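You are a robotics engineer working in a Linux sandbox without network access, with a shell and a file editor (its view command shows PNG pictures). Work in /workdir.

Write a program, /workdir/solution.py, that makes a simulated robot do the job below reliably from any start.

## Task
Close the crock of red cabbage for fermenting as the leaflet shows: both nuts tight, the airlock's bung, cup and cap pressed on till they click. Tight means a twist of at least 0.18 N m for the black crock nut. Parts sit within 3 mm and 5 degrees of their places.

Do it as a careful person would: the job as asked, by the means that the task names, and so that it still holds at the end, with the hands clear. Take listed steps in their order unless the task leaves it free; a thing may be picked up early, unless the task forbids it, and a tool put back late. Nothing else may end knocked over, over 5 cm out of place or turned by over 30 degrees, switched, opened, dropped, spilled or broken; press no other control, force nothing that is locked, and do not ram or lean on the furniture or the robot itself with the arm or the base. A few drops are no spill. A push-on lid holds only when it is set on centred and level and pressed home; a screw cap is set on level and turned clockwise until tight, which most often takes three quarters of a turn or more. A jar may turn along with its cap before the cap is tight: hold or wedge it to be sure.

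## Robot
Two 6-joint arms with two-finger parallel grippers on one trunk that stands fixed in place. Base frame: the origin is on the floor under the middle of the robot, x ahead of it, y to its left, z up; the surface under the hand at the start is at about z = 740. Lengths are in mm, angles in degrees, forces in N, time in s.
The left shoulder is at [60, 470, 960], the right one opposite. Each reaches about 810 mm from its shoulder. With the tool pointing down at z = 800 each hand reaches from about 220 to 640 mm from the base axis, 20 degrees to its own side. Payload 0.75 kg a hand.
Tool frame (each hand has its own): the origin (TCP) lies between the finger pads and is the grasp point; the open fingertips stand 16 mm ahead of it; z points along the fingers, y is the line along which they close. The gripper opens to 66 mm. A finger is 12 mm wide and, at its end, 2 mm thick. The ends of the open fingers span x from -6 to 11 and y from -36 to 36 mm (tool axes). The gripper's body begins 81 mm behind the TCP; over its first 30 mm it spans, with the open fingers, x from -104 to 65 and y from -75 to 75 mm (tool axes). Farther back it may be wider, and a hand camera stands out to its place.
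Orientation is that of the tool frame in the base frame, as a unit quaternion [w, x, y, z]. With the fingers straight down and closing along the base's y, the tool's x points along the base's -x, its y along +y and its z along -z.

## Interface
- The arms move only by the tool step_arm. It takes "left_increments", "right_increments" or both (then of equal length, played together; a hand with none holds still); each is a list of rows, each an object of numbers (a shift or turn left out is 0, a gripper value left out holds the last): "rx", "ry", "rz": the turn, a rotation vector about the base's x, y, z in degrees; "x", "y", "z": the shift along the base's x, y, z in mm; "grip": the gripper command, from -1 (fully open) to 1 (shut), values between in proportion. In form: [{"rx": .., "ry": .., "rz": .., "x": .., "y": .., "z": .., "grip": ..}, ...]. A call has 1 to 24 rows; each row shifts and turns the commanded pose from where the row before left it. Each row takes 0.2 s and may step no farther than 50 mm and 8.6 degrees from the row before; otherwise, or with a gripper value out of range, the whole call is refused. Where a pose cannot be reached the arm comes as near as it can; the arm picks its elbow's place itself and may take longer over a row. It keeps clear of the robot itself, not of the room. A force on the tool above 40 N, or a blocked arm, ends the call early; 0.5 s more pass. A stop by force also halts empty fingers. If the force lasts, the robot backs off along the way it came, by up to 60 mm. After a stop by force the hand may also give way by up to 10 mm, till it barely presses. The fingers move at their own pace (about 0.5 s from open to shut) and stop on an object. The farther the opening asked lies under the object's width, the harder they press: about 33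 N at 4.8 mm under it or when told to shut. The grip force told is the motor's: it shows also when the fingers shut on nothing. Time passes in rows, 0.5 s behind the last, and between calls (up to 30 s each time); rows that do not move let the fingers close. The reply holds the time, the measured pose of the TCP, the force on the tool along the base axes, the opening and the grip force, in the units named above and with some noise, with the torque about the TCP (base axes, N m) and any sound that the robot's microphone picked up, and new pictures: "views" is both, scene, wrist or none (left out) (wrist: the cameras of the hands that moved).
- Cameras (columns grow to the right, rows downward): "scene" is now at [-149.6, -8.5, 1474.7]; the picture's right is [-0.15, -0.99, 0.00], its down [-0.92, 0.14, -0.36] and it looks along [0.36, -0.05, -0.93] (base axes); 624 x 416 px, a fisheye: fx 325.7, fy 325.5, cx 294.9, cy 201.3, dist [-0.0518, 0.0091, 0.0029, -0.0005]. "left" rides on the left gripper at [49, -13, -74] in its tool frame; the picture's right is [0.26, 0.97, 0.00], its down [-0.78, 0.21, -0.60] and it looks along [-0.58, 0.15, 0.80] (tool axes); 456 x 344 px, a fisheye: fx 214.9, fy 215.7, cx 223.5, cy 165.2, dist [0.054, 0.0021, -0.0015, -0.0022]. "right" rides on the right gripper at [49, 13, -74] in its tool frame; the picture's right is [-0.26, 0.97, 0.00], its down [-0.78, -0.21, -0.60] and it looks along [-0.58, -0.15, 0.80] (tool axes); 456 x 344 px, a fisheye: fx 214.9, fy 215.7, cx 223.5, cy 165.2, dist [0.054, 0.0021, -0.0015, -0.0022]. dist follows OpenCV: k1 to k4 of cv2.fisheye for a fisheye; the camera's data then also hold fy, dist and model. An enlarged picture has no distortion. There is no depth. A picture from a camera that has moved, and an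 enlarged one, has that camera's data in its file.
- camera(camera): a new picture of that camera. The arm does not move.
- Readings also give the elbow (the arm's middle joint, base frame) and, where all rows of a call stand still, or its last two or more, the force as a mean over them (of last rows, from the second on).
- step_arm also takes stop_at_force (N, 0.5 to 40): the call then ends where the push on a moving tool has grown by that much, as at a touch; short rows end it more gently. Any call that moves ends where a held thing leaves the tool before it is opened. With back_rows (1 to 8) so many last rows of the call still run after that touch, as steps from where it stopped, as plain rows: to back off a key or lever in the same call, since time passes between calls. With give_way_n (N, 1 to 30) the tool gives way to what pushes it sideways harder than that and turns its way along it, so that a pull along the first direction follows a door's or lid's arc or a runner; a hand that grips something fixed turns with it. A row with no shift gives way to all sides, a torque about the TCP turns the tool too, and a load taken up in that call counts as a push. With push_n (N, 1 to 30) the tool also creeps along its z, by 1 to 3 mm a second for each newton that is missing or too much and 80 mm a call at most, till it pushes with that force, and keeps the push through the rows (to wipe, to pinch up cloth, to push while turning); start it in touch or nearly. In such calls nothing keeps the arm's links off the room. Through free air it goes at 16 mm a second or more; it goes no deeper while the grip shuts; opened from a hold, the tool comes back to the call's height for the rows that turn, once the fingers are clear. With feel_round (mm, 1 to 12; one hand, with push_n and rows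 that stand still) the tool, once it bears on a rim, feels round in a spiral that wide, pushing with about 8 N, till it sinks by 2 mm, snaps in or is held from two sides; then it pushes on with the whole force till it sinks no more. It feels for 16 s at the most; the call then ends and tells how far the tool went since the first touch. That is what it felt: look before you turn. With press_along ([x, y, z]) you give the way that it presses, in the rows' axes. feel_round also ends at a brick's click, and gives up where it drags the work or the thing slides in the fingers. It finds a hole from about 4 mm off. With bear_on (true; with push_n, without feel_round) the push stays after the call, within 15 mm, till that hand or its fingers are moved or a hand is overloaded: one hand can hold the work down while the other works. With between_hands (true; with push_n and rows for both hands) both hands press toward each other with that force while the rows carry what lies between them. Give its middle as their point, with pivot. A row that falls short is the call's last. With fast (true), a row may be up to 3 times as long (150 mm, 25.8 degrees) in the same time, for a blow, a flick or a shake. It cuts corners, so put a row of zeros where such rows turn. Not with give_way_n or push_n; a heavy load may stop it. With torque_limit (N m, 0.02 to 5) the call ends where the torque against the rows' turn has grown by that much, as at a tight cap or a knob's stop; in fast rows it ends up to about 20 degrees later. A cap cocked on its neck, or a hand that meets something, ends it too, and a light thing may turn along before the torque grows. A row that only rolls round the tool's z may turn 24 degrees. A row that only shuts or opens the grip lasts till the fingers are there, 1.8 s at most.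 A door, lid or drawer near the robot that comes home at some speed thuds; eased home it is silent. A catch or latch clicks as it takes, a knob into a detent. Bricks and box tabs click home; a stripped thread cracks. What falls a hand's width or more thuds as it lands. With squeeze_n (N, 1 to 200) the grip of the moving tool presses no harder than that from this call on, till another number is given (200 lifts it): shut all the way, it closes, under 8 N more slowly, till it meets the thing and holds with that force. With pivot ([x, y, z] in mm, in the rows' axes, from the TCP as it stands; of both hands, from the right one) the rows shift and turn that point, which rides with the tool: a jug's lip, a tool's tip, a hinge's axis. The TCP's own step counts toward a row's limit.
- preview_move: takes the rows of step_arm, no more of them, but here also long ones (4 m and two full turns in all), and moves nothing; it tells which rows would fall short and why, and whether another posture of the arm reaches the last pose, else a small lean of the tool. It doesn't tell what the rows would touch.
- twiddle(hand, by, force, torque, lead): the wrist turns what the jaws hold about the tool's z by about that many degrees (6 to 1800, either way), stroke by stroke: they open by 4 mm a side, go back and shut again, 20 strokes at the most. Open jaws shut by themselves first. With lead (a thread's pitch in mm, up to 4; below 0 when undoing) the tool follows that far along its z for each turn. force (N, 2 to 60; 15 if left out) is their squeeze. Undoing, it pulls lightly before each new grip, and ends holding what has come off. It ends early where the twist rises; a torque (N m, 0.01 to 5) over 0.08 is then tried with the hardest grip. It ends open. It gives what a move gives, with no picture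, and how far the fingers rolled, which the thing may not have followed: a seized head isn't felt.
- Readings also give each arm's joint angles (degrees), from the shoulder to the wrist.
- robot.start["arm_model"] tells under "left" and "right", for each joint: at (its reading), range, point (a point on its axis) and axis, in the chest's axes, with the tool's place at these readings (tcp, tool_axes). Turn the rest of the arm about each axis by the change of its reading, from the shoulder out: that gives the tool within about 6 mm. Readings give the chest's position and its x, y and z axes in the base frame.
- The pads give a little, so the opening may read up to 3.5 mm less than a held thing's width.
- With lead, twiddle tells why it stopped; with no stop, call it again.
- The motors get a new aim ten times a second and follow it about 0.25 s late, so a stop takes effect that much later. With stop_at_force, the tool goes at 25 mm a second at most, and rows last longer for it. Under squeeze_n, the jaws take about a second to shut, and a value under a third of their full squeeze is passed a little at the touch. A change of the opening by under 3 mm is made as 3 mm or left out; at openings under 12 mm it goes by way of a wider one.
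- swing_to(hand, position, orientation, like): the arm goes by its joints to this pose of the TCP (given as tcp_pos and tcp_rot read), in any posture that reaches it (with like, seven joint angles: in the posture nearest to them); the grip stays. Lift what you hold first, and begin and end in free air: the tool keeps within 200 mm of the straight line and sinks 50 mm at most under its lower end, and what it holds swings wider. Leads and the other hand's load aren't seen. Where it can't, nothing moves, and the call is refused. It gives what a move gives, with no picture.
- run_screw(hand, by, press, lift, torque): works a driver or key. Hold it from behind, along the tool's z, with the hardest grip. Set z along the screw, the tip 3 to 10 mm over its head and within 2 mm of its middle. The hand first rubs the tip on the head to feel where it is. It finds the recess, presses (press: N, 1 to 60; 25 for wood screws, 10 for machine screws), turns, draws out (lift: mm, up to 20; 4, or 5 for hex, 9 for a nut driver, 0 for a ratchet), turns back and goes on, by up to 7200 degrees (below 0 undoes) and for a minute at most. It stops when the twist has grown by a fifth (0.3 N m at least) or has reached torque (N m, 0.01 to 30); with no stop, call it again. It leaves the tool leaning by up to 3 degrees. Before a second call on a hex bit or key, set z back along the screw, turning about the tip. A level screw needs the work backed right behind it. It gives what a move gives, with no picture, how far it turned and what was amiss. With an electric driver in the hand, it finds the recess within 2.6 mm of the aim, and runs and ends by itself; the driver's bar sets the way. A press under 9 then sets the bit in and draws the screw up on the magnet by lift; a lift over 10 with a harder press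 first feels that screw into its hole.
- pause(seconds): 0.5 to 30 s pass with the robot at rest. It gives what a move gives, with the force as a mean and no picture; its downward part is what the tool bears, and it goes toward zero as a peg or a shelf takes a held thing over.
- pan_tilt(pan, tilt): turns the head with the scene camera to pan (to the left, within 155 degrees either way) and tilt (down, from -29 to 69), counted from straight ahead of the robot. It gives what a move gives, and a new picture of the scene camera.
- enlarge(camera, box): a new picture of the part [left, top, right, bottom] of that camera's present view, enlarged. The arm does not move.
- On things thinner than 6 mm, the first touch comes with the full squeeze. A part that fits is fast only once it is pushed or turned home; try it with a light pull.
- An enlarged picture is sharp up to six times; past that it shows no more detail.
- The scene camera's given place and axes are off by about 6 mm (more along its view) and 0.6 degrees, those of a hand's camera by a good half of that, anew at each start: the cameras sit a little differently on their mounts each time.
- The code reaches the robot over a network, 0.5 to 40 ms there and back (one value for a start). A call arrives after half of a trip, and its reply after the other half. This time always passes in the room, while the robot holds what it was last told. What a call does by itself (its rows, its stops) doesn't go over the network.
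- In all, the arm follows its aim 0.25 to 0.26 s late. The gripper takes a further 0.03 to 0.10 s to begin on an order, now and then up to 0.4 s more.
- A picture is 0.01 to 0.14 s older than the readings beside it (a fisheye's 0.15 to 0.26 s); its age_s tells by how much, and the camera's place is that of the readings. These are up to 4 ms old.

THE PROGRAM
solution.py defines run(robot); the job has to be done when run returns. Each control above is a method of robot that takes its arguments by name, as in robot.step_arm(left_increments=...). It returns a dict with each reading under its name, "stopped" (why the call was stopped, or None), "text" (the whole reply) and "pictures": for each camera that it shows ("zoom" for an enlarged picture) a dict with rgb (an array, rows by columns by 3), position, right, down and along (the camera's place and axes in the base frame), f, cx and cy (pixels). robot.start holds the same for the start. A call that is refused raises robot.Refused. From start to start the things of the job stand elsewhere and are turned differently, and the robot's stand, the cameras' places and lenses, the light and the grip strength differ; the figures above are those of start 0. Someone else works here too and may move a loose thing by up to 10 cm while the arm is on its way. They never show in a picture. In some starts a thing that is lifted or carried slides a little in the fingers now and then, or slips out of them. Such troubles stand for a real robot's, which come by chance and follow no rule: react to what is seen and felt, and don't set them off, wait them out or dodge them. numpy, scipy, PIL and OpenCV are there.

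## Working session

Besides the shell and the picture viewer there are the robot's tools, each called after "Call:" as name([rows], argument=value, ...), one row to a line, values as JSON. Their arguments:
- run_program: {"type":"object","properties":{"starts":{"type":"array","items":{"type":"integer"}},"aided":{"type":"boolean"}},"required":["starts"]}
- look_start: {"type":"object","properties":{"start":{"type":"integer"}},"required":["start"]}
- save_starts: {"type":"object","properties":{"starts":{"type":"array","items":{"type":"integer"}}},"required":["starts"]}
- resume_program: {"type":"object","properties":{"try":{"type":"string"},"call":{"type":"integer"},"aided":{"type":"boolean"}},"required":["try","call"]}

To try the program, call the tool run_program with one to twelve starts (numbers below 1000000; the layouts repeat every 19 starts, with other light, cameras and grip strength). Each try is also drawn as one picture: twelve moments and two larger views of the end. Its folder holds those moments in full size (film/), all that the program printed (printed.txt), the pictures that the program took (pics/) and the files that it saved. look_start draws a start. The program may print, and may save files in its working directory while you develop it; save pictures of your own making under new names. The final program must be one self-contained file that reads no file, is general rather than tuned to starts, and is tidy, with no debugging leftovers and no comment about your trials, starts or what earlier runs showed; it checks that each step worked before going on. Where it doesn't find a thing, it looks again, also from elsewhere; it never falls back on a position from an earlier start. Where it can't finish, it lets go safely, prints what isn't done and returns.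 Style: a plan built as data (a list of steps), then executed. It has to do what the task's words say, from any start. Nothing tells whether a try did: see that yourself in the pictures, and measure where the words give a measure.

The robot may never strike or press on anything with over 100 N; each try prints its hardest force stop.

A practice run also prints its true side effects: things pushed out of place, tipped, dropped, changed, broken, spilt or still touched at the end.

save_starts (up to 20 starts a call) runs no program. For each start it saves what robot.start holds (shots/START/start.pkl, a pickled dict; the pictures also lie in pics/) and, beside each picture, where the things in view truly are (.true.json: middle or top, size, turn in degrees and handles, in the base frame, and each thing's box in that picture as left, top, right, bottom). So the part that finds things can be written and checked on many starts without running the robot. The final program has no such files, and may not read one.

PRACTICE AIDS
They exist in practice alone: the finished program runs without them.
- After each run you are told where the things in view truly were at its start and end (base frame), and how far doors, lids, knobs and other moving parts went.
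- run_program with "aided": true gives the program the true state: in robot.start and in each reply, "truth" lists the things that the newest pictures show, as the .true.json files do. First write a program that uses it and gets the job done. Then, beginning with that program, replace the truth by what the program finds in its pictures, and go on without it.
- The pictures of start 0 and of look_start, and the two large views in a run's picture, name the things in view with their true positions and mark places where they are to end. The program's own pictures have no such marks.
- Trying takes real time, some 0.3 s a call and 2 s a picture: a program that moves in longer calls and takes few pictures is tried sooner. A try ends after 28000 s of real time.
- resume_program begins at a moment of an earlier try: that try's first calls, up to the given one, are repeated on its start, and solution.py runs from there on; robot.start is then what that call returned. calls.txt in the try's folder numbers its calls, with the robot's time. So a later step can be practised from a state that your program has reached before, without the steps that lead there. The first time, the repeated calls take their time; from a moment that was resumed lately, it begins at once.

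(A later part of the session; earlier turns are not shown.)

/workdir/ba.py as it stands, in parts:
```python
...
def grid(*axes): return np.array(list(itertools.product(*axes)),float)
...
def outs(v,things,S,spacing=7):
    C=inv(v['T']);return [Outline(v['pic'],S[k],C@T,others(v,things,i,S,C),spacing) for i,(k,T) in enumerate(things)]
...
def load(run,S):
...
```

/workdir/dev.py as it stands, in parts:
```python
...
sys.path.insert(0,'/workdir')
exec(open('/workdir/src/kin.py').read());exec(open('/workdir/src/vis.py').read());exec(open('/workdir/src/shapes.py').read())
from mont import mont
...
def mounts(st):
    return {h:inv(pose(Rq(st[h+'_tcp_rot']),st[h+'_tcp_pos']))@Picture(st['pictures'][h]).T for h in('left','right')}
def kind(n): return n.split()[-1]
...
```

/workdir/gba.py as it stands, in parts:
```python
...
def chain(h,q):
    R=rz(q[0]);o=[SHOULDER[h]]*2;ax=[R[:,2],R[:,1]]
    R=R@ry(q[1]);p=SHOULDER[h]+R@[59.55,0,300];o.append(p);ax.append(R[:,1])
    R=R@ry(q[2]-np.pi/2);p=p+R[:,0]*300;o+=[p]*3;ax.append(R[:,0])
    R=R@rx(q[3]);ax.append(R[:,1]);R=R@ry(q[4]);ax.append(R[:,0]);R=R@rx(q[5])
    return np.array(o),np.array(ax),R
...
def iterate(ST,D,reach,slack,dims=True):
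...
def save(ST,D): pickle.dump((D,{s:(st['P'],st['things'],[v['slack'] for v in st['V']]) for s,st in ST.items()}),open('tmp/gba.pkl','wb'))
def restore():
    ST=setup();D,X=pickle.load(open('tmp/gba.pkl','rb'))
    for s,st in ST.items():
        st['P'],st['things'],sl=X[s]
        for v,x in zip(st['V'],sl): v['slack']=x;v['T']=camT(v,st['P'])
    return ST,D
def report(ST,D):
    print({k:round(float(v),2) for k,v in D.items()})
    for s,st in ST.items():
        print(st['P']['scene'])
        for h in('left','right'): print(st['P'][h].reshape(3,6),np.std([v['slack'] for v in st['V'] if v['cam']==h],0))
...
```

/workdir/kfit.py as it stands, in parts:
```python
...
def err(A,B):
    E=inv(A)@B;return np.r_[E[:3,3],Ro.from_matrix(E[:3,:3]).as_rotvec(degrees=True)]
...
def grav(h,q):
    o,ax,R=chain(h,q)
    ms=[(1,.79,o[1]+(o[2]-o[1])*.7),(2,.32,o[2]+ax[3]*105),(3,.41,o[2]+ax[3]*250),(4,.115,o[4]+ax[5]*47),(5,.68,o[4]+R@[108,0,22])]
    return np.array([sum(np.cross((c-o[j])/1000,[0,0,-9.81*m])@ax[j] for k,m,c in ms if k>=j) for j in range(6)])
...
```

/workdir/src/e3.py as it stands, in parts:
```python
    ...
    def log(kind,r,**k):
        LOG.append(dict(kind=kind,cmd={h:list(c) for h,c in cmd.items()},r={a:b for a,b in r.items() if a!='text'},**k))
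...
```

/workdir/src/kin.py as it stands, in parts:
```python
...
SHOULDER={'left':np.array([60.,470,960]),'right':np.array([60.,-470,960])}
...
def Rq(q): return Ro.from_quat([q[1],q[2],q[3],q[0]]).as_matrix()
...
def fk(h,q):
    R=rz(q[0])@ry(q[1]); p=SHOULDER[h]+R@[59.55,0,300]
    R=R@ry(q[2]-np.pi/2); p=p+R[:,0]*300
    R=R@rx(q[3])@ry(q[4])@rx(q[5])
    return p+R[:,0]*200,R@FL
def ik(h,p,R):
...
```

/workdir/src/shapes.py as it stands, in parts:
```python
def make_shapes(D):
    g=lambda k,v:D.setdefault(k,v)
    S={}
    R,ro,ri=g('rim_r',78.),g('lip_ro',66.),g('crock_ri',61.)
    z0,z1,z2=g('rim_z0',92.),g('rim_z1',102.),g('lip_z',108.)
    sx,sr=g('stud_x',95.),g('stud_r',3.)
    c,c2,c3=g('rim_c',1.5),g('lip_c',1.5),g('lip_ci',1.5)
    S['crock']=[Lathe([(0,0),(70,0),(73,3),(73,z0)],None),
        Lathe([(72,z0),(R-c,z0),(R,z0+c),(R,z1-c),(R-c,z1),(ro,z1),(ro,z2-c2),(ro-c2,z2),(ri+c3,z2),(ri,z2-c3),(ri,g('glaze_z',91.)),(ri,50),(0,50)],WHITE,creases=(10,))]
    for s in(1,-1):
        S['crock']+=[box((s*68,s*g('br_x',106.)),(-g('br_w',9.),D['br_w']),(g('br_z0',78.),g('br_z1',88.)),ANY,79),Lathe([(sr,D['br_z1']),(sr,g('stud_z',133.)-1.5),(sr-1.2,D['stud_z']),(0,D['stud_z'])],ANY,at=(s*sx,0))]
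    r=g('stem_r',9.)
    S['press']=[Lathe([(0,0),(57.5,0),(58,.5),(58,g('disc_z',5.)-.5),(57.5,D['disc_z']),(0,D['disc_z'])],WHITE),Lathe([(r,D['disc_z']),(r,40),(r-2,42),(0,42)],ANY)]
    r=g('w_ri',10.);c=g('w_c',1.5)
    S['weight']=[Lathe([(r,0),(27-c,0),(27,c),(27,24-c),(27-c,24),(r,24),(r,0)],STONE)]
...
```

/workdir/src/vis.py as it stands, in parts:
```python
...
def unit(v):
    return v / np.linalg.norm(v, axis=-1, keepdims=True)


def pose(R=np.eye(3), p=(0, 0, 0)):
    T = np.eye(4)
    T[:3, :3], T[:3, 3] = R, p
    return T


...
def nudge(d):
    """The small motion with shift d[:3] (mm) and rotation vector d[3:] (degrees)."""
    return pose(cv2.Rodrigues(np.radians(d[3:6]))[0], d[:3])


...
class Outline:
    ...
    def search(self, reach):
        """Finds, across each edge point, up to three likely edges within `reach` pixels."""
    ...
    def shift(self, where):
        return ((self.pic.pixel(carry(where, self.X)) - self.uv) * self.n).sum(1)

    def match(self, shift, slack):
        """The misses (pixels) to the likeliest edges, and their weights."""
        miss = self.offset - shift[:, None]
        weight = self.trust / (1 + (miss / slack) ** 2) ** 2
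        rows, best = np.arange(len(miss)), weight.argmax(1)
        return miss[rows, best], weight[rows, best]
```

View /workdir/tmp/a.png

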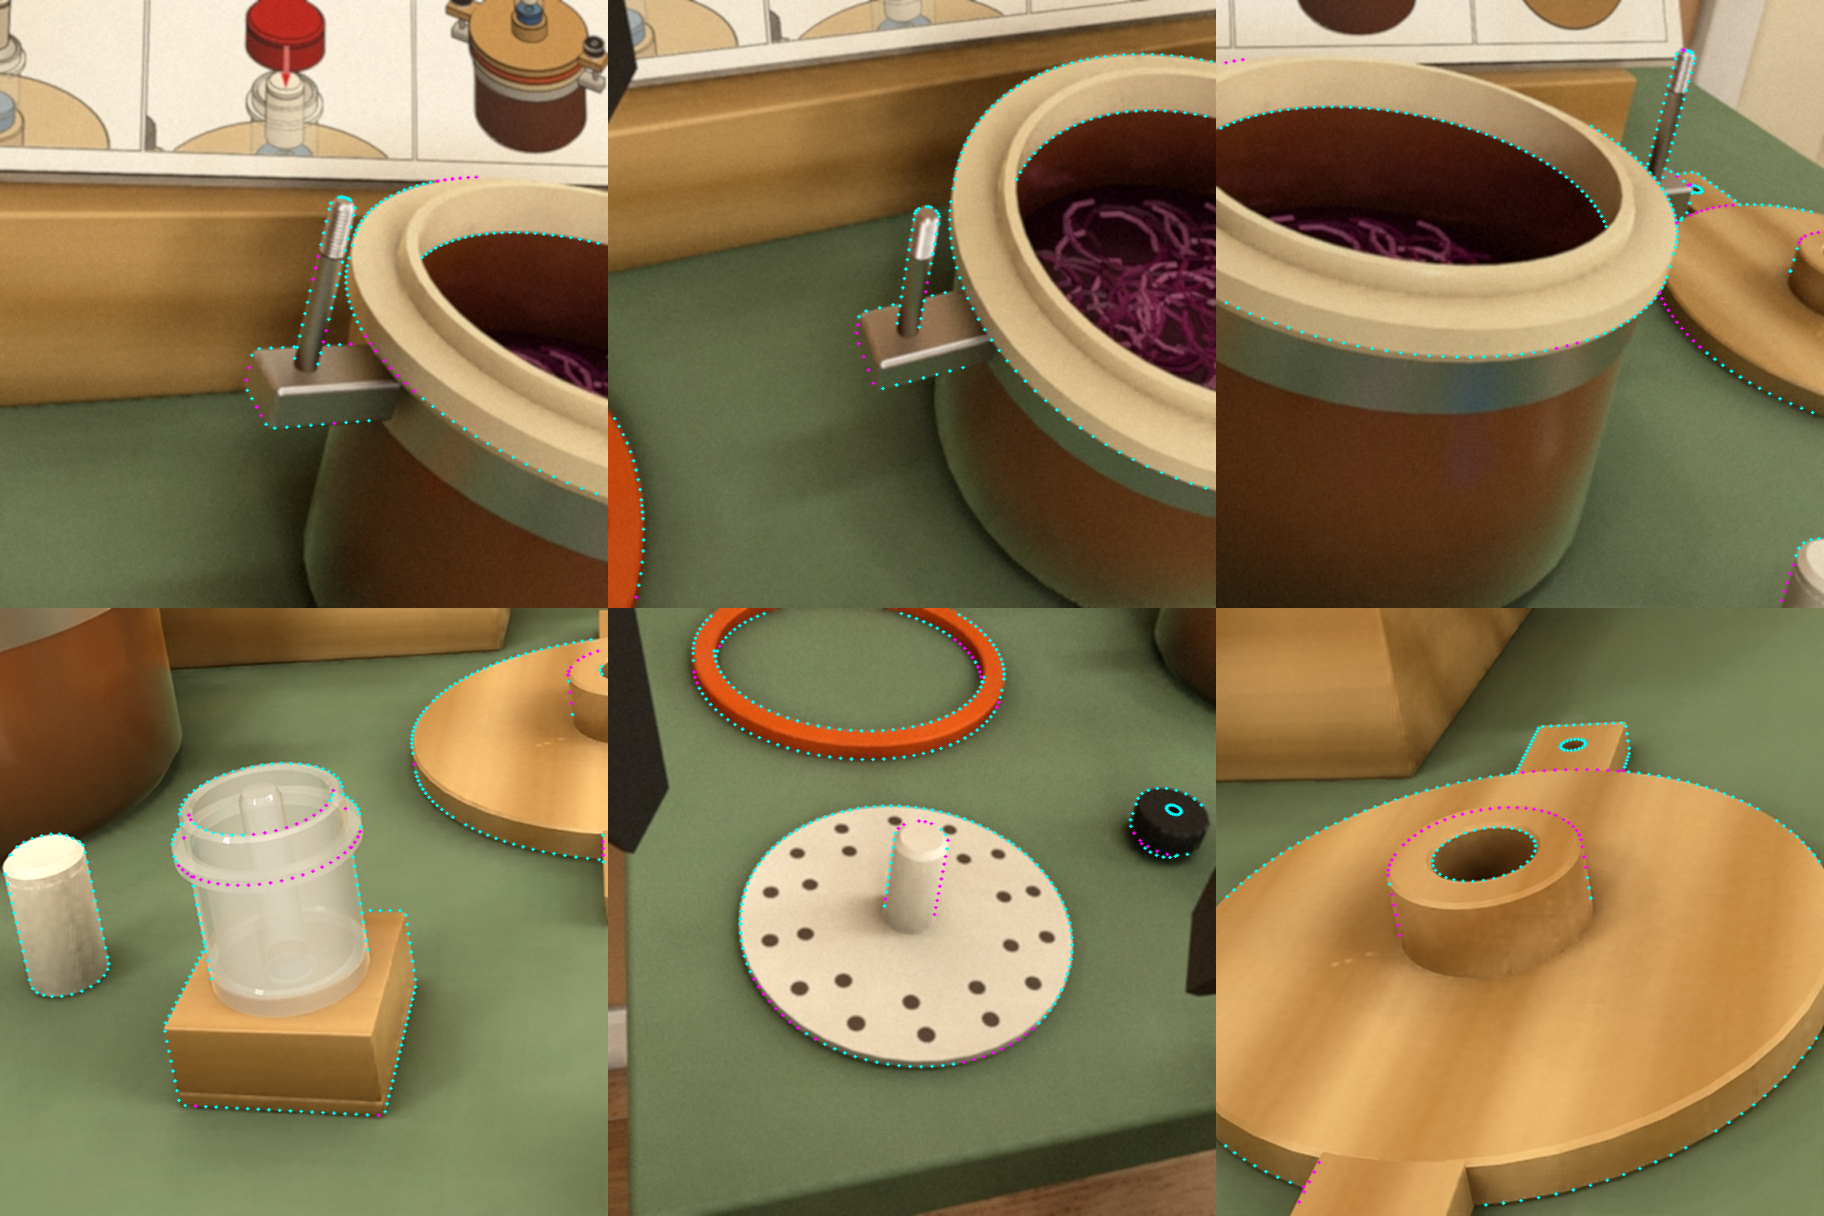

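```bash
cd /workdir; python3 - <<'EOF'
s=open('src/shapes.py').read()
s=s.replace("c,c2,c3=g('rim_c',1.5),g('lip_c',1.5),g('lip_ci',1.5)","c,c2,c3=g('rim_c',.5),.5,.05").replace("g('lip_z',108.)","g('lip_z',106.5)").replace("g('lip_ro',66.)","g('lip_ro',65.)").replace("g('rim_z1',102.)","g('rim_z1',101.)")
open('src/shapes.py','w').write(s)
EOF
cat > t3.py <<'EOF'
from gba import *
ST,D=restore()
for k in('lip_c','lip_ci'): D.pop(k,0)
for r,sl in((6,2),(5,1.5),(4,1),(4,1)): iterate(ST,D,r,sl,1)
save(ST,D);report(ST,D)
S=make_shapes(D);out={}
for s,st in ST.items():
    for v in st['V']:
        if v['cam']=='scene': continue
        C=inv(v['T']);H=np.zeros((6,6));b=np.zeros(6)
        for o,(k,T) in zip(outs(v,st['things'],S,9),st['things']):
            if len(o.X)<8: continue
            o.search(4);m,w=o.match(np.zeros(len(o.X)),1);w=w/(.6**2+(.15*o.scale)**2)/3
            J=-np.stack([o.shift(nudge(e*.01)@C@T)/.01 for e in np.eye(6)],1);H+=(J.T*w)@J;b+=(J.T*w)@m
        out.setdefault((s,v['cam']),[]).append(dict(H=H,T=v['T']@nudge(np.linalg.solve(H+np.eye(6)*1e-2,b)),q=v['qq'],g=v['g'],mount=v['mount'],qc=ik(v['cam'],*v['cmd'][v['cam']]),run=v['run'],F=v['read'][v['cam']+'_force'],x=st['P'][v['cam']]))
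pickle.dump(out,open('tmp/views.pkl','wb'))
EOF
export OMP_NUM_THREADS=1; python3 t3.py | sed -n 5p
cat > t4.py <<'EOF'
from kfit import *
X=pickle.load(open('tmp/views.pkl','rb'))
for (s,h),W in X.items():
    rows={};Y=[];Ls=[]
    for v in W:
        x=v['x'];q=v['q']+np.radians(x[:6]+x[12:18]*v['g']);f=lambda q:pose(*fk(h,q)[::-1])@v['mount']@nudge(x[6:12]);T=f(q)
        J=np.array([err(T,f(q+np.radians(e*1e-3)))/1e-3 for e in np.eye(6)]).T
        Cv=inv(v['H']+np.eye(6)*1e-3)+np.diag([.1]*3+[.02]*3)**2;L=np.linalg.cholesky(inv(Cv)).T
        Y.append(L@err(T,v['T']));sg=np.clip((v['qc']-v['q'])*200,-1,1)
        Bs=np.array([err(T,pose(p=SHOULDER[h])@nudge(e*1e-3)@pose(p=-SHOULDER[h])@T)/1e-3 for e in np.eye(6)]).T
        o,ax,R=chain(h,q);Ln=np.array([err(T,pose(p=d*1e-3)@T)/1e-3 for d in(unit(o[2]-o[1]),ax[3],ax[5])]).T
        for k,B in dict(off=J,mount=np.eye(6),comp=J*v['g'],gsign=J*np.tanh(v['g']/.03),msign=J*sg,scale=J*(v['q']-[0,0,1.5,0,1,0]),sin2=np.hstack([J*np.sin(2*v['q']),J*np.cos(2*v['q'])]),base=Bs,links=Ln).items(): rows.setdefault(k,[]).append(L@B)
    Y=np.concatenate(Y);rows={k:np.vstack(v) for k,v in rows.items()}
    def fit(ks):
        A=np.hstack([rows[k] for k in ks]);w=np.ones(len(Y))
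        for i in range(10):
            x=np.linalg.solve((A.T*w)@A+np.eye(A.shape[1])*.3,(A.T*w)@Y);r=Y-A@x;w=1/np.sqrt(1+(r/2)**2)
        return x,np.sqrt(np.mean(r**2)),np.median(abs(r))*1.48
    base=['off','mount','comp'];print(s,h,np.array(fit(base)[1:]))
    for k in('gsign','msign','scale','sin2','base','links'):
        x,a,b=fit(base+[k]);print('   ',k,round(a,2),round(b,2),x[18:])
    x,a,b=fit(base+['gsign','msign']);print('   both',round(a,2),round(b,2));print(x.reshape(-1,6)[2:]+[W[0]['x'][12:18],[0]*6,[0]*6])
EOF
python3 t4.py
```

```text
{'rim_r': 78.14, 'lip_ro': 64.6, 'crock_ri': 61.05, 'rim_z0': 92.55, 'rim_z1': 100.71, 'lip_z': 106.72, 'stud_x': 95.29, 'stud_r': 2.99, 'rim_c': 0.23, 'glaze_z': 89.96, 'br_x': 105.92, 'br_w': 8.54, 'br_z0': 76.82, 'br_z1': 87.55, 'stud_z': 132.71, 'stem_r': 8.9, 'disc_z': 5.07, 'w_ri': 10.68, 'w_c': 1.82, 'g_ri': 66.98, 'g_h': 8.6, 'g_c': 0.5, 'g_r': 76.92, 'lid_h': 10.99, 'boss_r': 22.86, 'boss_ri': 12.16, 'ear_w': 13.94, 'ear_hole': 3.88, 'lid_c': 1.45, 'boss_c': 0.75, 'ear_x': 110.02, 'ear_h': 10.0, 'nut_r': 14.69, 'nut_z': 5.92, 'nut_r2': 8.73, 'nut_ri': 2.91, 'bung_r': 10.38, 'bung_z': 13.08, 'bung_ri': 5.27, 'bung_c': 0.34, 'bung_c2': 0.41, 'cup_r': 18.93, 'fl_z0': 52.45, 'fl_z1': 54.35, 'cup_r2': 18.59, 'fl_c': 2.48, 'cap_c': 2.02, 'hold_ri': 5.82}
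0 left [3.13 1.83]
    gsign 3.13 1.79 [ 0.   -0.01  0.28 -0.07 -0.   -0.01]
    msign 3.0 1.89 [ 0.05 -0.02 -0.03  0.01 -0.04  0.01]
    scale 3.04 1.76 [ 0.28  0.63 -0.05 -0.07 -0.02  0.05]
    sin2 2.92 1.62 [ 0.1   0.4  -0.01  0.04  0.08  0.02  0.18  0.07  0.13 -0.   -0.04  0.01]
    base 2.7 1.43 [-2.03  4.01  0.76 -0.24 -0.09 -0.08]
    links 3.07 1.64 [-0.83 -2.22 -0.26]
   both 3.0 1.9
[[ 0.    0.03  0.09  0.31 -0.22 -0.92]
 [ 0.    0.01  0.23 -0.07 -0.01 -0.02]
 [ 0.05 -0.02 -0.02  0.01 -0.04  0.  ]]
0 right [1.95 1.31]
    gsign 1.94 1.32 [ 0.    0.09 -0.18  0.02 -0.01 -0.05]
    msign 1.94 1.26 [-0.   -0.   -0.   -0.   -0.03  0.01]
    scale 1.73 1.14 [ 0.14 -0.21  0.18 -0.17 -0.01  0.02]
    sin2 1.72 1.2 [-0.   -0.05  0.01 -0.19  0.14  0.02 -0.09  0.05  0.05 -0.04  0.02  0.01]
    base 1.73 1.26 [ 0.35 -1.42  1.41 -0.08 -0.01  0.06]
    links 1.88 1.36 [0.89 0.42 0.09]
   both 1.93 1.29
[[ 0.    0.   -0.03 -0.19 -0.14 -0.52]
 [ 0.    0.1  -0.18  0.02 -0.01 -0.06]
 [-0.   -0.   -0.   -0.   -0.03  0.01]]
7 left [3.42 2.46]
    gsign 3.42 2.41 [ 0.    0.06  0.17 -0.    0.02 -0.04]
    msign 3.34 2.32 [-0.01 -0.03 -0.01 -0.03  0.01 -0.08]
    scale 3.13 2.1 [ 0.17  0.02 -0.09 -0.41 -0.25 -0.09]
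    sin2 3.18 2.08 [ 0.03  0.11  0.08 -0.28  0.07 -0.06  0.14  0.1   0.05  0.03  0.11  0.02]
    base 3.26 1.88 [ 0.44  1.74  1.45 -0.12  0.35 -0.11]
    links 3.39 2.41 [-0.25 -0.95 -0.09]
   both 3.34 2.37
[[-0.    0.01  0.08  0.33 -0.12 -0.13]
 [ 0.    0.09  0.22 -0.01  0.01 -0.1 ]
 [-0.01 -0.03 -0.01 -0.03  0.02 -0.08]]
7 right [2.23 1.65]
    gsign 2.22 1.65 [ 0.    0.09 -0.03 -0.03  0.02  0.  ]
    msign 2.19 1.63 [ 0.01 -0.   -0.01 -0.04 -0.03 -0.01]
    scale 1.87 1.39 [ 0.28  0.05  0.07 -0.16 -0.05  0.02]
    sin2 1.82 1.47 [ 0.06  0.12 -0.   -0.33  0.08  0.02 -0.16  0.02  0.02 -0.02  0.03  0.02]
    base 1.95 1.45 [-0.74 -1.56  1.27 -0.19  0.31  0.04]
    links 2.2 1.71 [ 0.51 -0.73  0.21]
   both 2.18 1.64
[[ 0.    0.    0.01  0.16 -0.17 -0.75]
 [ 0.    0.1  -0.03 -0.03  0.02  0.  ]
 [ 0.01 -0.   -0.02 -0.04 -0.04 -0.01]]
```

```bash
cd /workdir; cat > t5.py <<'EOF'
from kfit import *
import matplotlib; matplotlib.use('Agg'); import matplotlib.pyplot as plt
fig,ax=plt.subplots(4,6,figsize=(18,10));row=0
for s in(0,7):
  for h in('left','right'):
    A=[]
    for run in('005','006'):
        L=pickle.load(open(f'runs/{run}_start{s}/log.pkl','rb'));prev=None
        for l in L:
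            if l['kind']=='move' and l['h']==h:
                q=ik(h,np.array(l['r'][h+'_tcp_pos']),Rq(l['r'][h+'_tcp_rot']));qc=ik(h,*l['cmd'][h])
                if q is None or qc is None: prev=None;continue
                if prev is not None:
                    d=prev[1][0]-l['cmd'][h][0];w=Ro.from_matrix(prev[1][1]@l['cmd'][h][1].T).as_rotvec()
                    qb=ik(h,l['cmd'][h][0]+d*.1,Ro.from_rotvec(w*.1).as_matrix()@l['cmd'][h][1])
                    if qb is not None: A.append(np.r_[np.degrees(qc-q),np.degrees(qc-qb),grav(h,q)])
                prev=(q,l['cmd'][h])
    A=np.array(A)
    for j in range(6):
        ax[row,j].scatter(np.clip(A[:,6+j],-3,3),A[:,j],c=A[:,12+j],s=10);ax[row,j].grid();ax[row,j].set_ylim(-2.5,2.5)
    print(s,h,[(round(np.median(A[A[:,6+j]>.5,j]),2),round(np.median(A[A[:,6+j]<-.5,j]),2)) for j in range(6)])
    row+=1
plt.tight_layout();plt.savefig('tmp/a.png',dpi=80)
EOF
python3 t5.py | sed 's/np.float64//g'; pip list 2>/dev/null | head -40
```

```text
Traceback (most recent call last):
  File "/workdir/t5.py", line 2, in <module>
    import matplotlib; matplotlib.use('Agg'); import matplotlib.pyplot as plt
    ^^^^^^^^^^^^^^^^^
ModuleNotFoundError: No module named 'matplotlib'
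```

```bash
cd /workdir; python3 - <<'EOF'
s=open('t5.py').read()
s=s.replace("import matplotlib; matplotlib.use('Agg'); import matplotlib.pyplot as plt\nfig,ax=plt.subplots(4,6,figsize=(18,10));row=0","im=np.full((800,1500,3),255,np.uint8);row=0")
s=s.replace("        ax[row,j].scatter(np.clip(A[:,6+j],-3,3),A[:,j],c=A[:,12+j],s=10);ax[row,j].grid();ax[row,j].set_ylim(-2.5,2.5)","""        cx,cy=125+250*j,100+200*row
        for k in(-1,0,1): cv2.line(im,(cx-110,cy+k*50),(cx+110,cy+k*50),(200,200,200))
        for a in A: cv2.circle(im,(int(cx+35*np.clip(a[6+j],-3,3)),int(cy-50*np.clip(a[j],-1.9,1.9))),2,(0,0,0),-1)""")
s=s.replace("plt.tight_layout();plt.savefig('tmp/a.png',dpi=80)","cv2.imwrite('tmp/a.png',im)")
open('t5.py','w').write(s)
EOF
python3 t5.py | sed 's/np.float64//g'
```

```text
0 left [((-0.41), (-0.65)), ((0.5), (-0.26)), ((0.76), (0.28)), ((1.53), (0.48)), ((-0.98), (-1.66)), ((-0.47), (-1.62))]
0 right [((0.21), (0.25)), ((1.66), (1.35)), ((3.69), (0.63)), ((-0.65), (-0.45)), ((-1.41), (-7.41)), ((0.98), (0.51))]
7 left [((-0.35), (-0.66)), ((1.45), (1.32)), ((2.62), (1.79)), ((1.83), (1.2)), ((-2.72), (-7.07)), ((-1.42), (-2.14))]
7 right [((0.51), (0.52)), ((1.76), (0.83)), ((2.42), (1.09)), ((-0.83), (-0.68)), ((-1.86), (-7.38)), ((1.36), (0.6))]
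```

View /workdir/tmp/a.png

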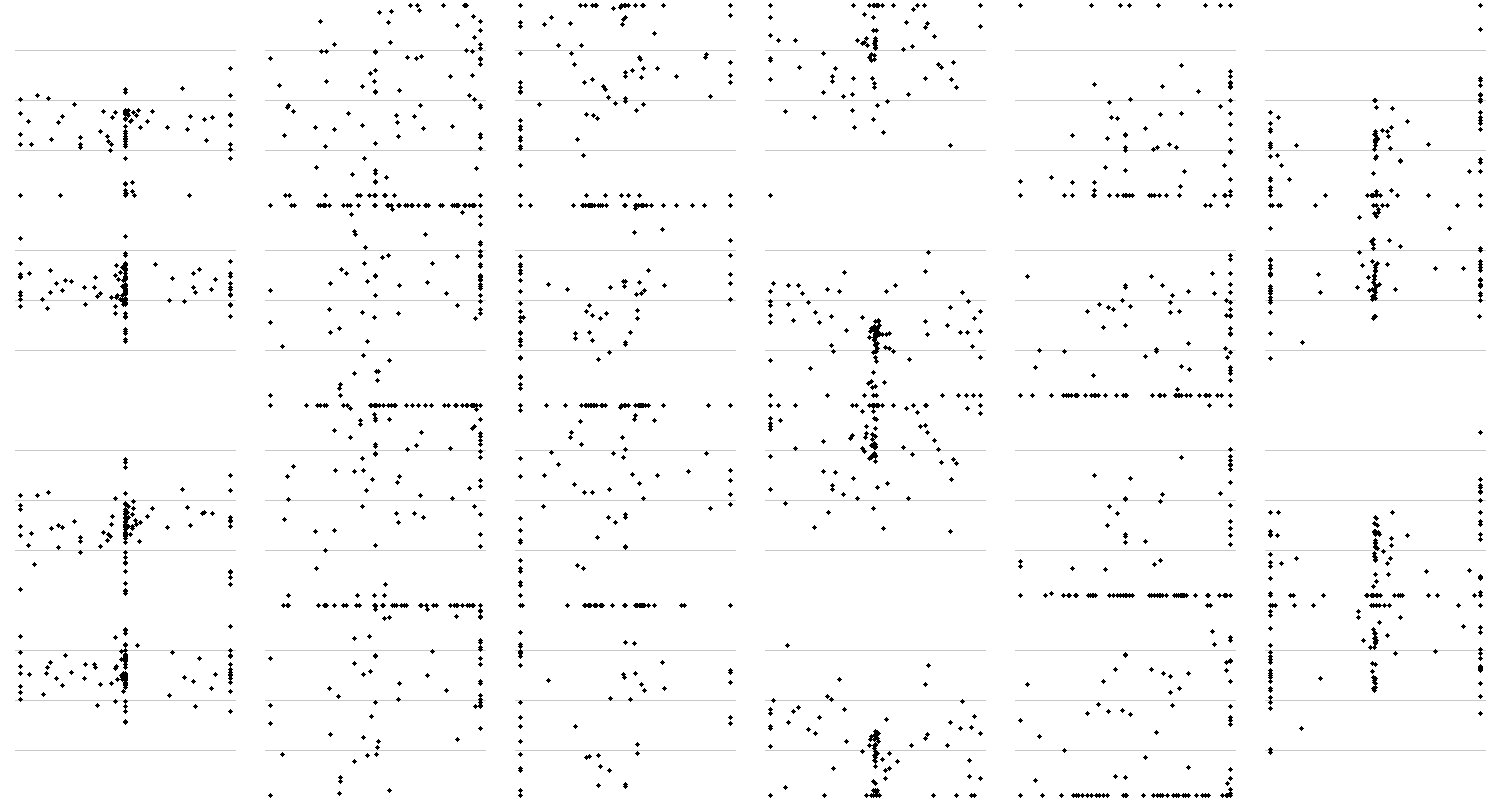

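```bash
cd /workdir; cat > t6.py <<'EOF'
from kfit import *
L=pickle.load(open(f'runs/005_start7/log.pkl','rb'));h='right';n=0
for l in L:
    if l['kind']=='move' and l['h']==h:
        p,R=np.array(l['r'][h+'_tcp_pos']),Rq(l['r'][h+'_tcp_rot']);c=l['cmd'][h];q=ik(h,p,R)
        print(l['r']['t'],c[0].round(),p-c[0],Ro.from_matrix(R@c[1].T).as_rotvec(degrees=True),np.degrees(q).round(),l['r']['text'][:0] if 'text' in l['r'] else '',[k for k in l['r'] if not k.startswith(('left_','right_','chest','head','t','pict','stopped'))]);n+=1
        if n>22: break
EOF
python3 t6.py
```

```text
5.5 [ 300. -430. 1080.] [ 1.2 -1.5  4.6] [ 0.64  0.91 -0.05] [  7. -27. 112.   3.  87. -13.]  ["right joints allow a turn about the tool's z of"]
110.6 [381. -52. 953.] [-1.61 -3.05 -0.83] [-0.02  0.81  0.18] [53. 20. 87. -2. 51. 18.]  ["right joints allow a turn about the tool's z of"]
112.6 [ 496. -178.  928.] [-0.77 -0.   -2.89] [0.7  0.62 0.01] [31. 40. 56.  6. 88. -6.]  ["right joints allow a turn about the tool's z of"]
114.7 [411.  -7. 921.] [ -0.44  -0.38 -18.  ] [-0.86  1.41  0.1 ] [54. 34. 74. -5. 49. 33.]  ["right joints allow a turn about the tool's z of"]
116.8 [ 367. -128.  993.] [  0.62   1.53 -12.33] [-0.65  1.91 -0.15] [ 45.  19.  80.   8.  78. -24.]  ["right joints allow a turn about the tool's z of"]
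118.3 [ 318. -229.  989.] [ 0.43  0.23 -3.67] [-0.08  1.54  0.62] [ 37.  -9. 117.  12.  56. -17.]  ["right joints allow a turn about the tool's z of"]
119.8 [ 368. -256.  951.] [-2.78 -1.32  3.65] [0.79 0.13 0.36] [ 34.   4. 106.   1.  67.   4.]  ["right joints allow a turn about the tool's z of"]
122.0 [ 414. -102.  951.] [-1.62 -3.47  0.99] [ 0.32 -0.3   0.26] [ 52.  28.  72. -15.  75.  66.]  ["right joints allow a turn about the tool's z of"]
124.1 [ 363.  -92. 1007.] [ -0.19   2.41 -12.05] [-0.95  1.23  0.33] [51. 16. 82.  2. 67. 20.]  ["right joints allow a turn about the tool's z of"]
126.0 [ 282. -222.  934.] [-2.53 -2.17 -1.35] [-0.6   0.43  0.38] [ 65.  -9. 132. -40.  48.  71.]  ["right joints allow a turn about the tool's z of"]
128.1 [ 413. -112.  976.] [-5.31 -0.52  0.05] [0.36 0.63 0.13] [ 45.  30.  63.   1.  88. -10.]  ["right joints allow a turn about the tool's z of"]
130.8 [ 244. -283.  941.] [-0.23 -2.19  0.44] [0.22 0.04 0.58] [ 63. -27. 146. -34.  45.  71.]  ["right joints allow a turn about the tool's z of"]
133.9 [ 418. -329.  936.] [-3.41  0.82  3.51] [0.79 1.8  0.14] [ 18.   6. 107.   9.  63. -79.]  ["right joints allow a turn about the tool's z of"]
137.2 [240.  -5. 920.] [ 1.62 -8.04  1.2 ] [0.13 0.24 0.57] [ 78.  22.  91. -31.  58.  67.]  ["right joints allow a turn about the tool's z of"]
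139.3 [ 411. -120.  940.] [-1.65 -0.89 -0.27] [0.68 0.39 0.37] [45. 23. 81. -1. 67. 10.]  ["right joints allow a turn about the tool's z of"]
141.3 [313. -75. 991.] [  1.24  -3.91 -13.9 ] [-1.45  0.92  0.28] [ 62.  19.  81. -13.  76.  71.]  ["right joints allow a turn about the tool's z of"]
144.6 [ 474. -173.  928.] [-1.11 -0.84  0.77] [ 0.27  1.57 -0.02] [ 35.  35.  63.   2.  85. -47.]  ["right joints allow a turn about the tool's z of"]
147.9 [ 289.  -94. 1002.] [  1.38  -2.95 -14.46] [-1.6   0.66  0.45] [ 67.  12.  91. -19.  71.  75.]  ["right joints allow a turn about the tool's z of"]
151.4 [ 417. -189.  952.] [-0.79 -3.64  3.13] [ 0.26  1.21 -0.06] [ 38.  17.  87.  -0.  72. -49.]  ["right joints allow a turn about the tool's z of"]
154.2 [313. -77. 940.] [ 2.55 -3.04 -0.97] [-0.56  0.79  0.34] [ 64.   8. 110. -30.  35.  54.]  ["right joints allow a turn about the tool's z of"]
156.7 [ 384. -108.  966.] [ 0.69 -3.16  2.86] [-0.    1.11 -0.18] [ 46.  27.  70.   5.  84. -34.]  ["right joints allow a turn about the tool's z of"]
158.4 [ 394. -248.  986.] [ 2.1  -3.03 -6.6 ] [-0.19  2.04  0.34] [ 31.  15.  86.   5.  87. -29.]  ["right joints allow a turn about the tool's z of"]
160.3 [319. -94. 950.] [ 1.8  -1.05  5.01] [ 0.4   0.35 -0.13] [54. 13. 95.  2. 59. 29.]  ["right joints allow a turn about the tool's z of"]
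```

```bash
cd /workdir; cat > t6.py <<'EOF'
from kfit import *
for run,a,b in (('005',0,12),('006',0,30)):
  L=pickle.load(open(f'runs/{run}_start7/log.pkl','rb'));h='right';n=0
  for l in L:
    if l['kind']=='move' and l['h']==h:
        p,R=np.array(l['r'][h+'_tcp_pos']),Rq(l['r'][h+'_tcp_rot']);c=l['cmd'][h];q=ik(h,p,R);qc=ik(h,*c)
        if a<=n<b: print(c[0].round(),(p-c[0]).round(1),Ro.from_matrix(R@c[1].T).as_rotvec(degrees=True).round(1),np.degrees(q).round(),np.degrees(qc-q).round(1) if qc is not None else None)
        n+=1
EOF
python3 t6.py
```

```text
[ 300. -430. 1080.] [ 1.2 -1.5  4.6] [ 0.6  0.9 -0.1] [  7. -27. 112.   3.  87. -13.] [ 1.1 -0.8  1.5 -0.9 -1.6  1. ]
[381. -52. 953.] [-1.6 -3.1 -0.8] [-0.   0.8  0.2] [53. 20. 87. -2. 51. 18.] [ 0.4  0.3 -0.5 -1.  -0.3  0.9]
[ 496. -178.  928.] [-0.8 -0.  -2.9] [0.7 0.6 0. ] [31. 40. 56.  6. 88. -6.] [ 0.3 -0.1 -0.5 -0.9  0.4  0.4]
[411.  -7. 921.] [ -0.4  -0.4 -18. ] [-0.9  1.4  0.1] [54. 34. 74. -5. 49. 33.] [ 0.2 -1.8  0.  -0.9  0.3  0.6]
[ 367. -128.  993.] [  0.6   1.5 -12.3] [-0.6  1.9 -0.2] [ 45.  19.  80.   8.  78. -24.] [ 0.3 -1.9  0.4 -0.9 -0.4  0.2]
[ 318. -229.  989.] [ 0.4  0.2 -3.7] [-0.1  1.5  0.6] [ 37.  -9. 117.  12.  56. -17.] [ 0.7 -1.1  0.5 -1.4 -1.   1.6]
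[ 368. -256.  951.] [-2.8 -1.3  3.7] [0.8 0.1 0.4] [ 34.   4. 106.   1.  67.   4.] [ 0.3  1.  -0.5 -0.8 -0.1  1. ]
[ 414. -102.  951.] [-1.6 -3.5  1. ] [ 0.3 -0.3  0.3] [ 52.  28.  72. -15.  75.  66.] [ 0.1  1.2 -1.8  0.1  1.1  0.1]
[ 363.  -92. 1007.] [ -0.2   2.4 -12.1] [-1.   1.2  0.3] [51. 16. 82.  2. 67. 20.] [-0.  -1.6  0.3 -0.4 -0.2  0.4]
[ 282. -222.  934.] [-2.5 -2.2 -1.4] [-0.6  0.4  0.4] [ 65.  -9. 132. -40.  48.  71.] [-0.1  0.2 -0.3 -0.5 -0.3  0.8]
[ 413. -112.  976.] [-5.3 -0.5  0.1] [0.4 0.6 0.1] [ 45.  30.  63.   1.  88. -10.] [-0.1  0.8 -1.4 -0.7  0.4  0.1]
[ 244. -283.  941.] [-0.2 -2.2  0.4] [0.2 0.  0.6] [ 63. -27. 146. -34.  45.  71.] [ 0.6  0.8 -0.5 -0.6  0.5  1.4]
[ 300. -430. 1080.] [ 1.2 -1.5  4.6] [ 0.6  0.9 -0.1] [  7. -27. 112.   3.  87. -13.] [ 1.1 -0.8  1.5 -0.9 -1.6  1. ]
[ 300. -430. 1080.] [-1.4 -1.8  5.8] [0.9 0.5 0.1] [  6. -28. 112.   3.  86. -14.] [ 1.4 -0.   1.2 -1.2 -1.5  1.3]
[ 294. -216.  940.] [-0.1 -6.1  3. ] [ 0.5 -0.1  0.2] [ 65. -10. 135. -51.  43.  92.] [ 0.7  1.7 -1.1 -0.2  0.6  0.8]
[ 294. -216.  860.] [ 0.3 -3.   6.5] [ 0.8 -0.7  0.5] [ 65.   2. 140. -73.  35. 119.] [ 0.3  1.8 -1.1  1.1  0.4 -0.3]
[ 294. -216.  940.] [-4.2 -6.  -7.9] [-1.   0.3  0.5] [ 66.  -9. 135. -52.  44.  94.] [-0.2  0.1 -1.7  0.7  0.5 -0.6]
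[ 411. -257.  940.] [-6.6 -3.4  3.8] [0.4 0.  0.1] [ 32.   2. 112.  -1.  49.   4.] [ 0.1  1.7 -1.4 -0.5 -0.1  0.5]
[ 411. -257.  899.] [-3.8 -1.6  6.7] [ 0.9 -0.2  0.2] [ 32.   6. 116.  -1.  41.   4.] [ 0.3  1.6 -0.9 -1.2 -0.1  1.2]
[ 411. -257.  940.] [ -5.3  -3.2 -12.7] [-0.3  1.7  0.2] [ 31.   4. 112.  -1.  48.   4.] [ 0.4 -0.7 -1.4 -1.   0.6  1.1]
[ 476. -223.  943.] [-3.  -3.8 -1.1] [0.8 0.2 0.1] [30. 32. 66.  1. 90.  2.] [ 0.5  1.1 -2.2 -0.7  1.2  0.7]
[ 476. -223.  943.] [-2.5 -3.2 -1. ] [0.7 0.3 0.1] [30. 32. 66.  1. 90.  2.] [ 0.5  0.9 -1.7 -0.7  0.9  0.7]
[ 476. -223.  943.] [-2.4 -3.2 -1. ] [0.7 0.3 0.1] [30. 32. 66.  1. 90.  2.] [ 0.5  0.9 -1.7 -0.7  0.9  0.7]
[ 265. -189.  940.] [ 2.1 -1.9 -2.6] [-0.3  1.2  0.3] [ 55. -16. 141.  -9.  16.  13.] [ 1.5 -0.5  0.3 -6.8 -0.4  7.4]
[ 265. -189.  843.] [ 1.4 -2.3 51.7] [1.  0.5 0.1] [ 55.  -9. 146. -43.   4.  47.] [   1.4   11.4    2.3 -114.2    7.3  115.2]
[ 265. -189.  940.] [-2.2 -4.6 36.8] [-0.7  1.5  0.9] [ 55. -21. 137.  -5.  26.   9.] [  1.3   5.1   4.6 -10.9 -10.4  12.1]
[ 335. -121.  940.] [-2.2 -3.4 45.6] [0.6 0.8 0.6] [51.  6. 98.  1. 59.  1.] [ 0.6  3.4  4.6 -1.6 -8.   1.8]
[ 335. -121.  862.] [ 0.6 -2.5 50.4] [0.6 0.8 0.7] [ 51.  11. 106.   1.  46.   1.] [ 0.9  5.3  3.4 -2.1 -8.7  2.8]
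[ 335. -121.  940.] [-0.5 -3.8 29.9] [-1.2  2.2  0.8] [51.  8. 98.  1. 59.  1.] [ 0.9  1.2  4.8 -1.8 -8.3  2.4]
[369. -81. 940.] [-0.7 -2.3 45.3] [ 0.8  0.8 -0. ] [ 51.  35.  52.   1. 100.   1.] [ 0.5  1.   6.9 -1.1 -7.8  0.5]
[369. -81. 892.] [-0.5 -2.1 48.4] [ 0.8  0.7 -0.3] [51. 36. 60.  1. 92.  1.] [ 0.5  2.6  4.9 -1.  -7.2  0.4]
[369. -81. 940.] [-0.6 -2.1 42.8] [ 0.4  1.  -0.1] [ 51.  36.  52.   1. 101.   2.] [ 0.5  0.6  7.1 -1.  -8.   0.3]
[ 200. -195.  940.] [-0.4 -0.2 45.4] [-0.   0.6  0.2] [ 83. -22. 135. -43.  51.  80.] [ 0.4  5.4  5.6 -8.4 -7.  12. ]
[ 200. -195.  860.] [-1.4 -2.2 51.2] [ 1.  -0.   0.3] [ 84. -13. 145. -59.  39. 103.] [ -0.1  11.    2.4 -15.7  -4.7  19.5]
[ 200. -195.  940.] [-1.6 -4.5 39.4] [-0.8  0.   0.9] [ 84. -22. 137. -44.  50.  81.] [-0.   5.6  4.1 -7.2 -6.5 11.3]
[ 306. -190.  940.] [-2.8 -3.6 46.9] [0.7 0.5 0.3] [ 49.  -7. 114.   0.  56.   2.] [ 0.7  4.3  4.8 -1.5 -8.9  1.7]
[ 306. -190.  879.] [-1.2 -2.7 53.1] [0.8 0.3 0.3] [ 49.  -3. 120.   0.  45.   2.] [  0.7   6.5   4.   -1.8 -10.    2.2]
[ 306. -190.  940.] [-1.5 -2.6 35.5] [-0.6  1.8  0.5] [ 48.  -5. 114.   0.  56.   2.] [ 0.8  2.3  5.  -1.7 -8.9  2. ]
[ 342. -152.  940.] [-2.6 -3.9 46.1] [0.7 0.5 0.2] [48. 18. 80.  1. 90.  1.] [ 0.4  2.9  4.6 -0.8 -7.3  0.7]
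[ 342. -152.  909.] [-0.5 -1.7 49.5] [ 0.6  0.5 -0.1] [48. 20. 83.  1. 85.  2.] [ 0.4  3.1  5.  -0.7 -8.   0.4]
[ 342. -152.  940.] [-1.6 -2.7 35.7] [-0.3  1.5 -0.1] [48. 20. 79.  1. 90.  2.] [ 0.5  1.3  4.9 -0.8 -7.4  0.4]
[ 152. -212.  940.] [ 0.  -2.1 47.9] [ 0.4 -0.1  0.8] [ 98. -14. 129. -41.  76. 113.] [-0.2  6.   4.5 -1.7 -7.2  7.4]
```

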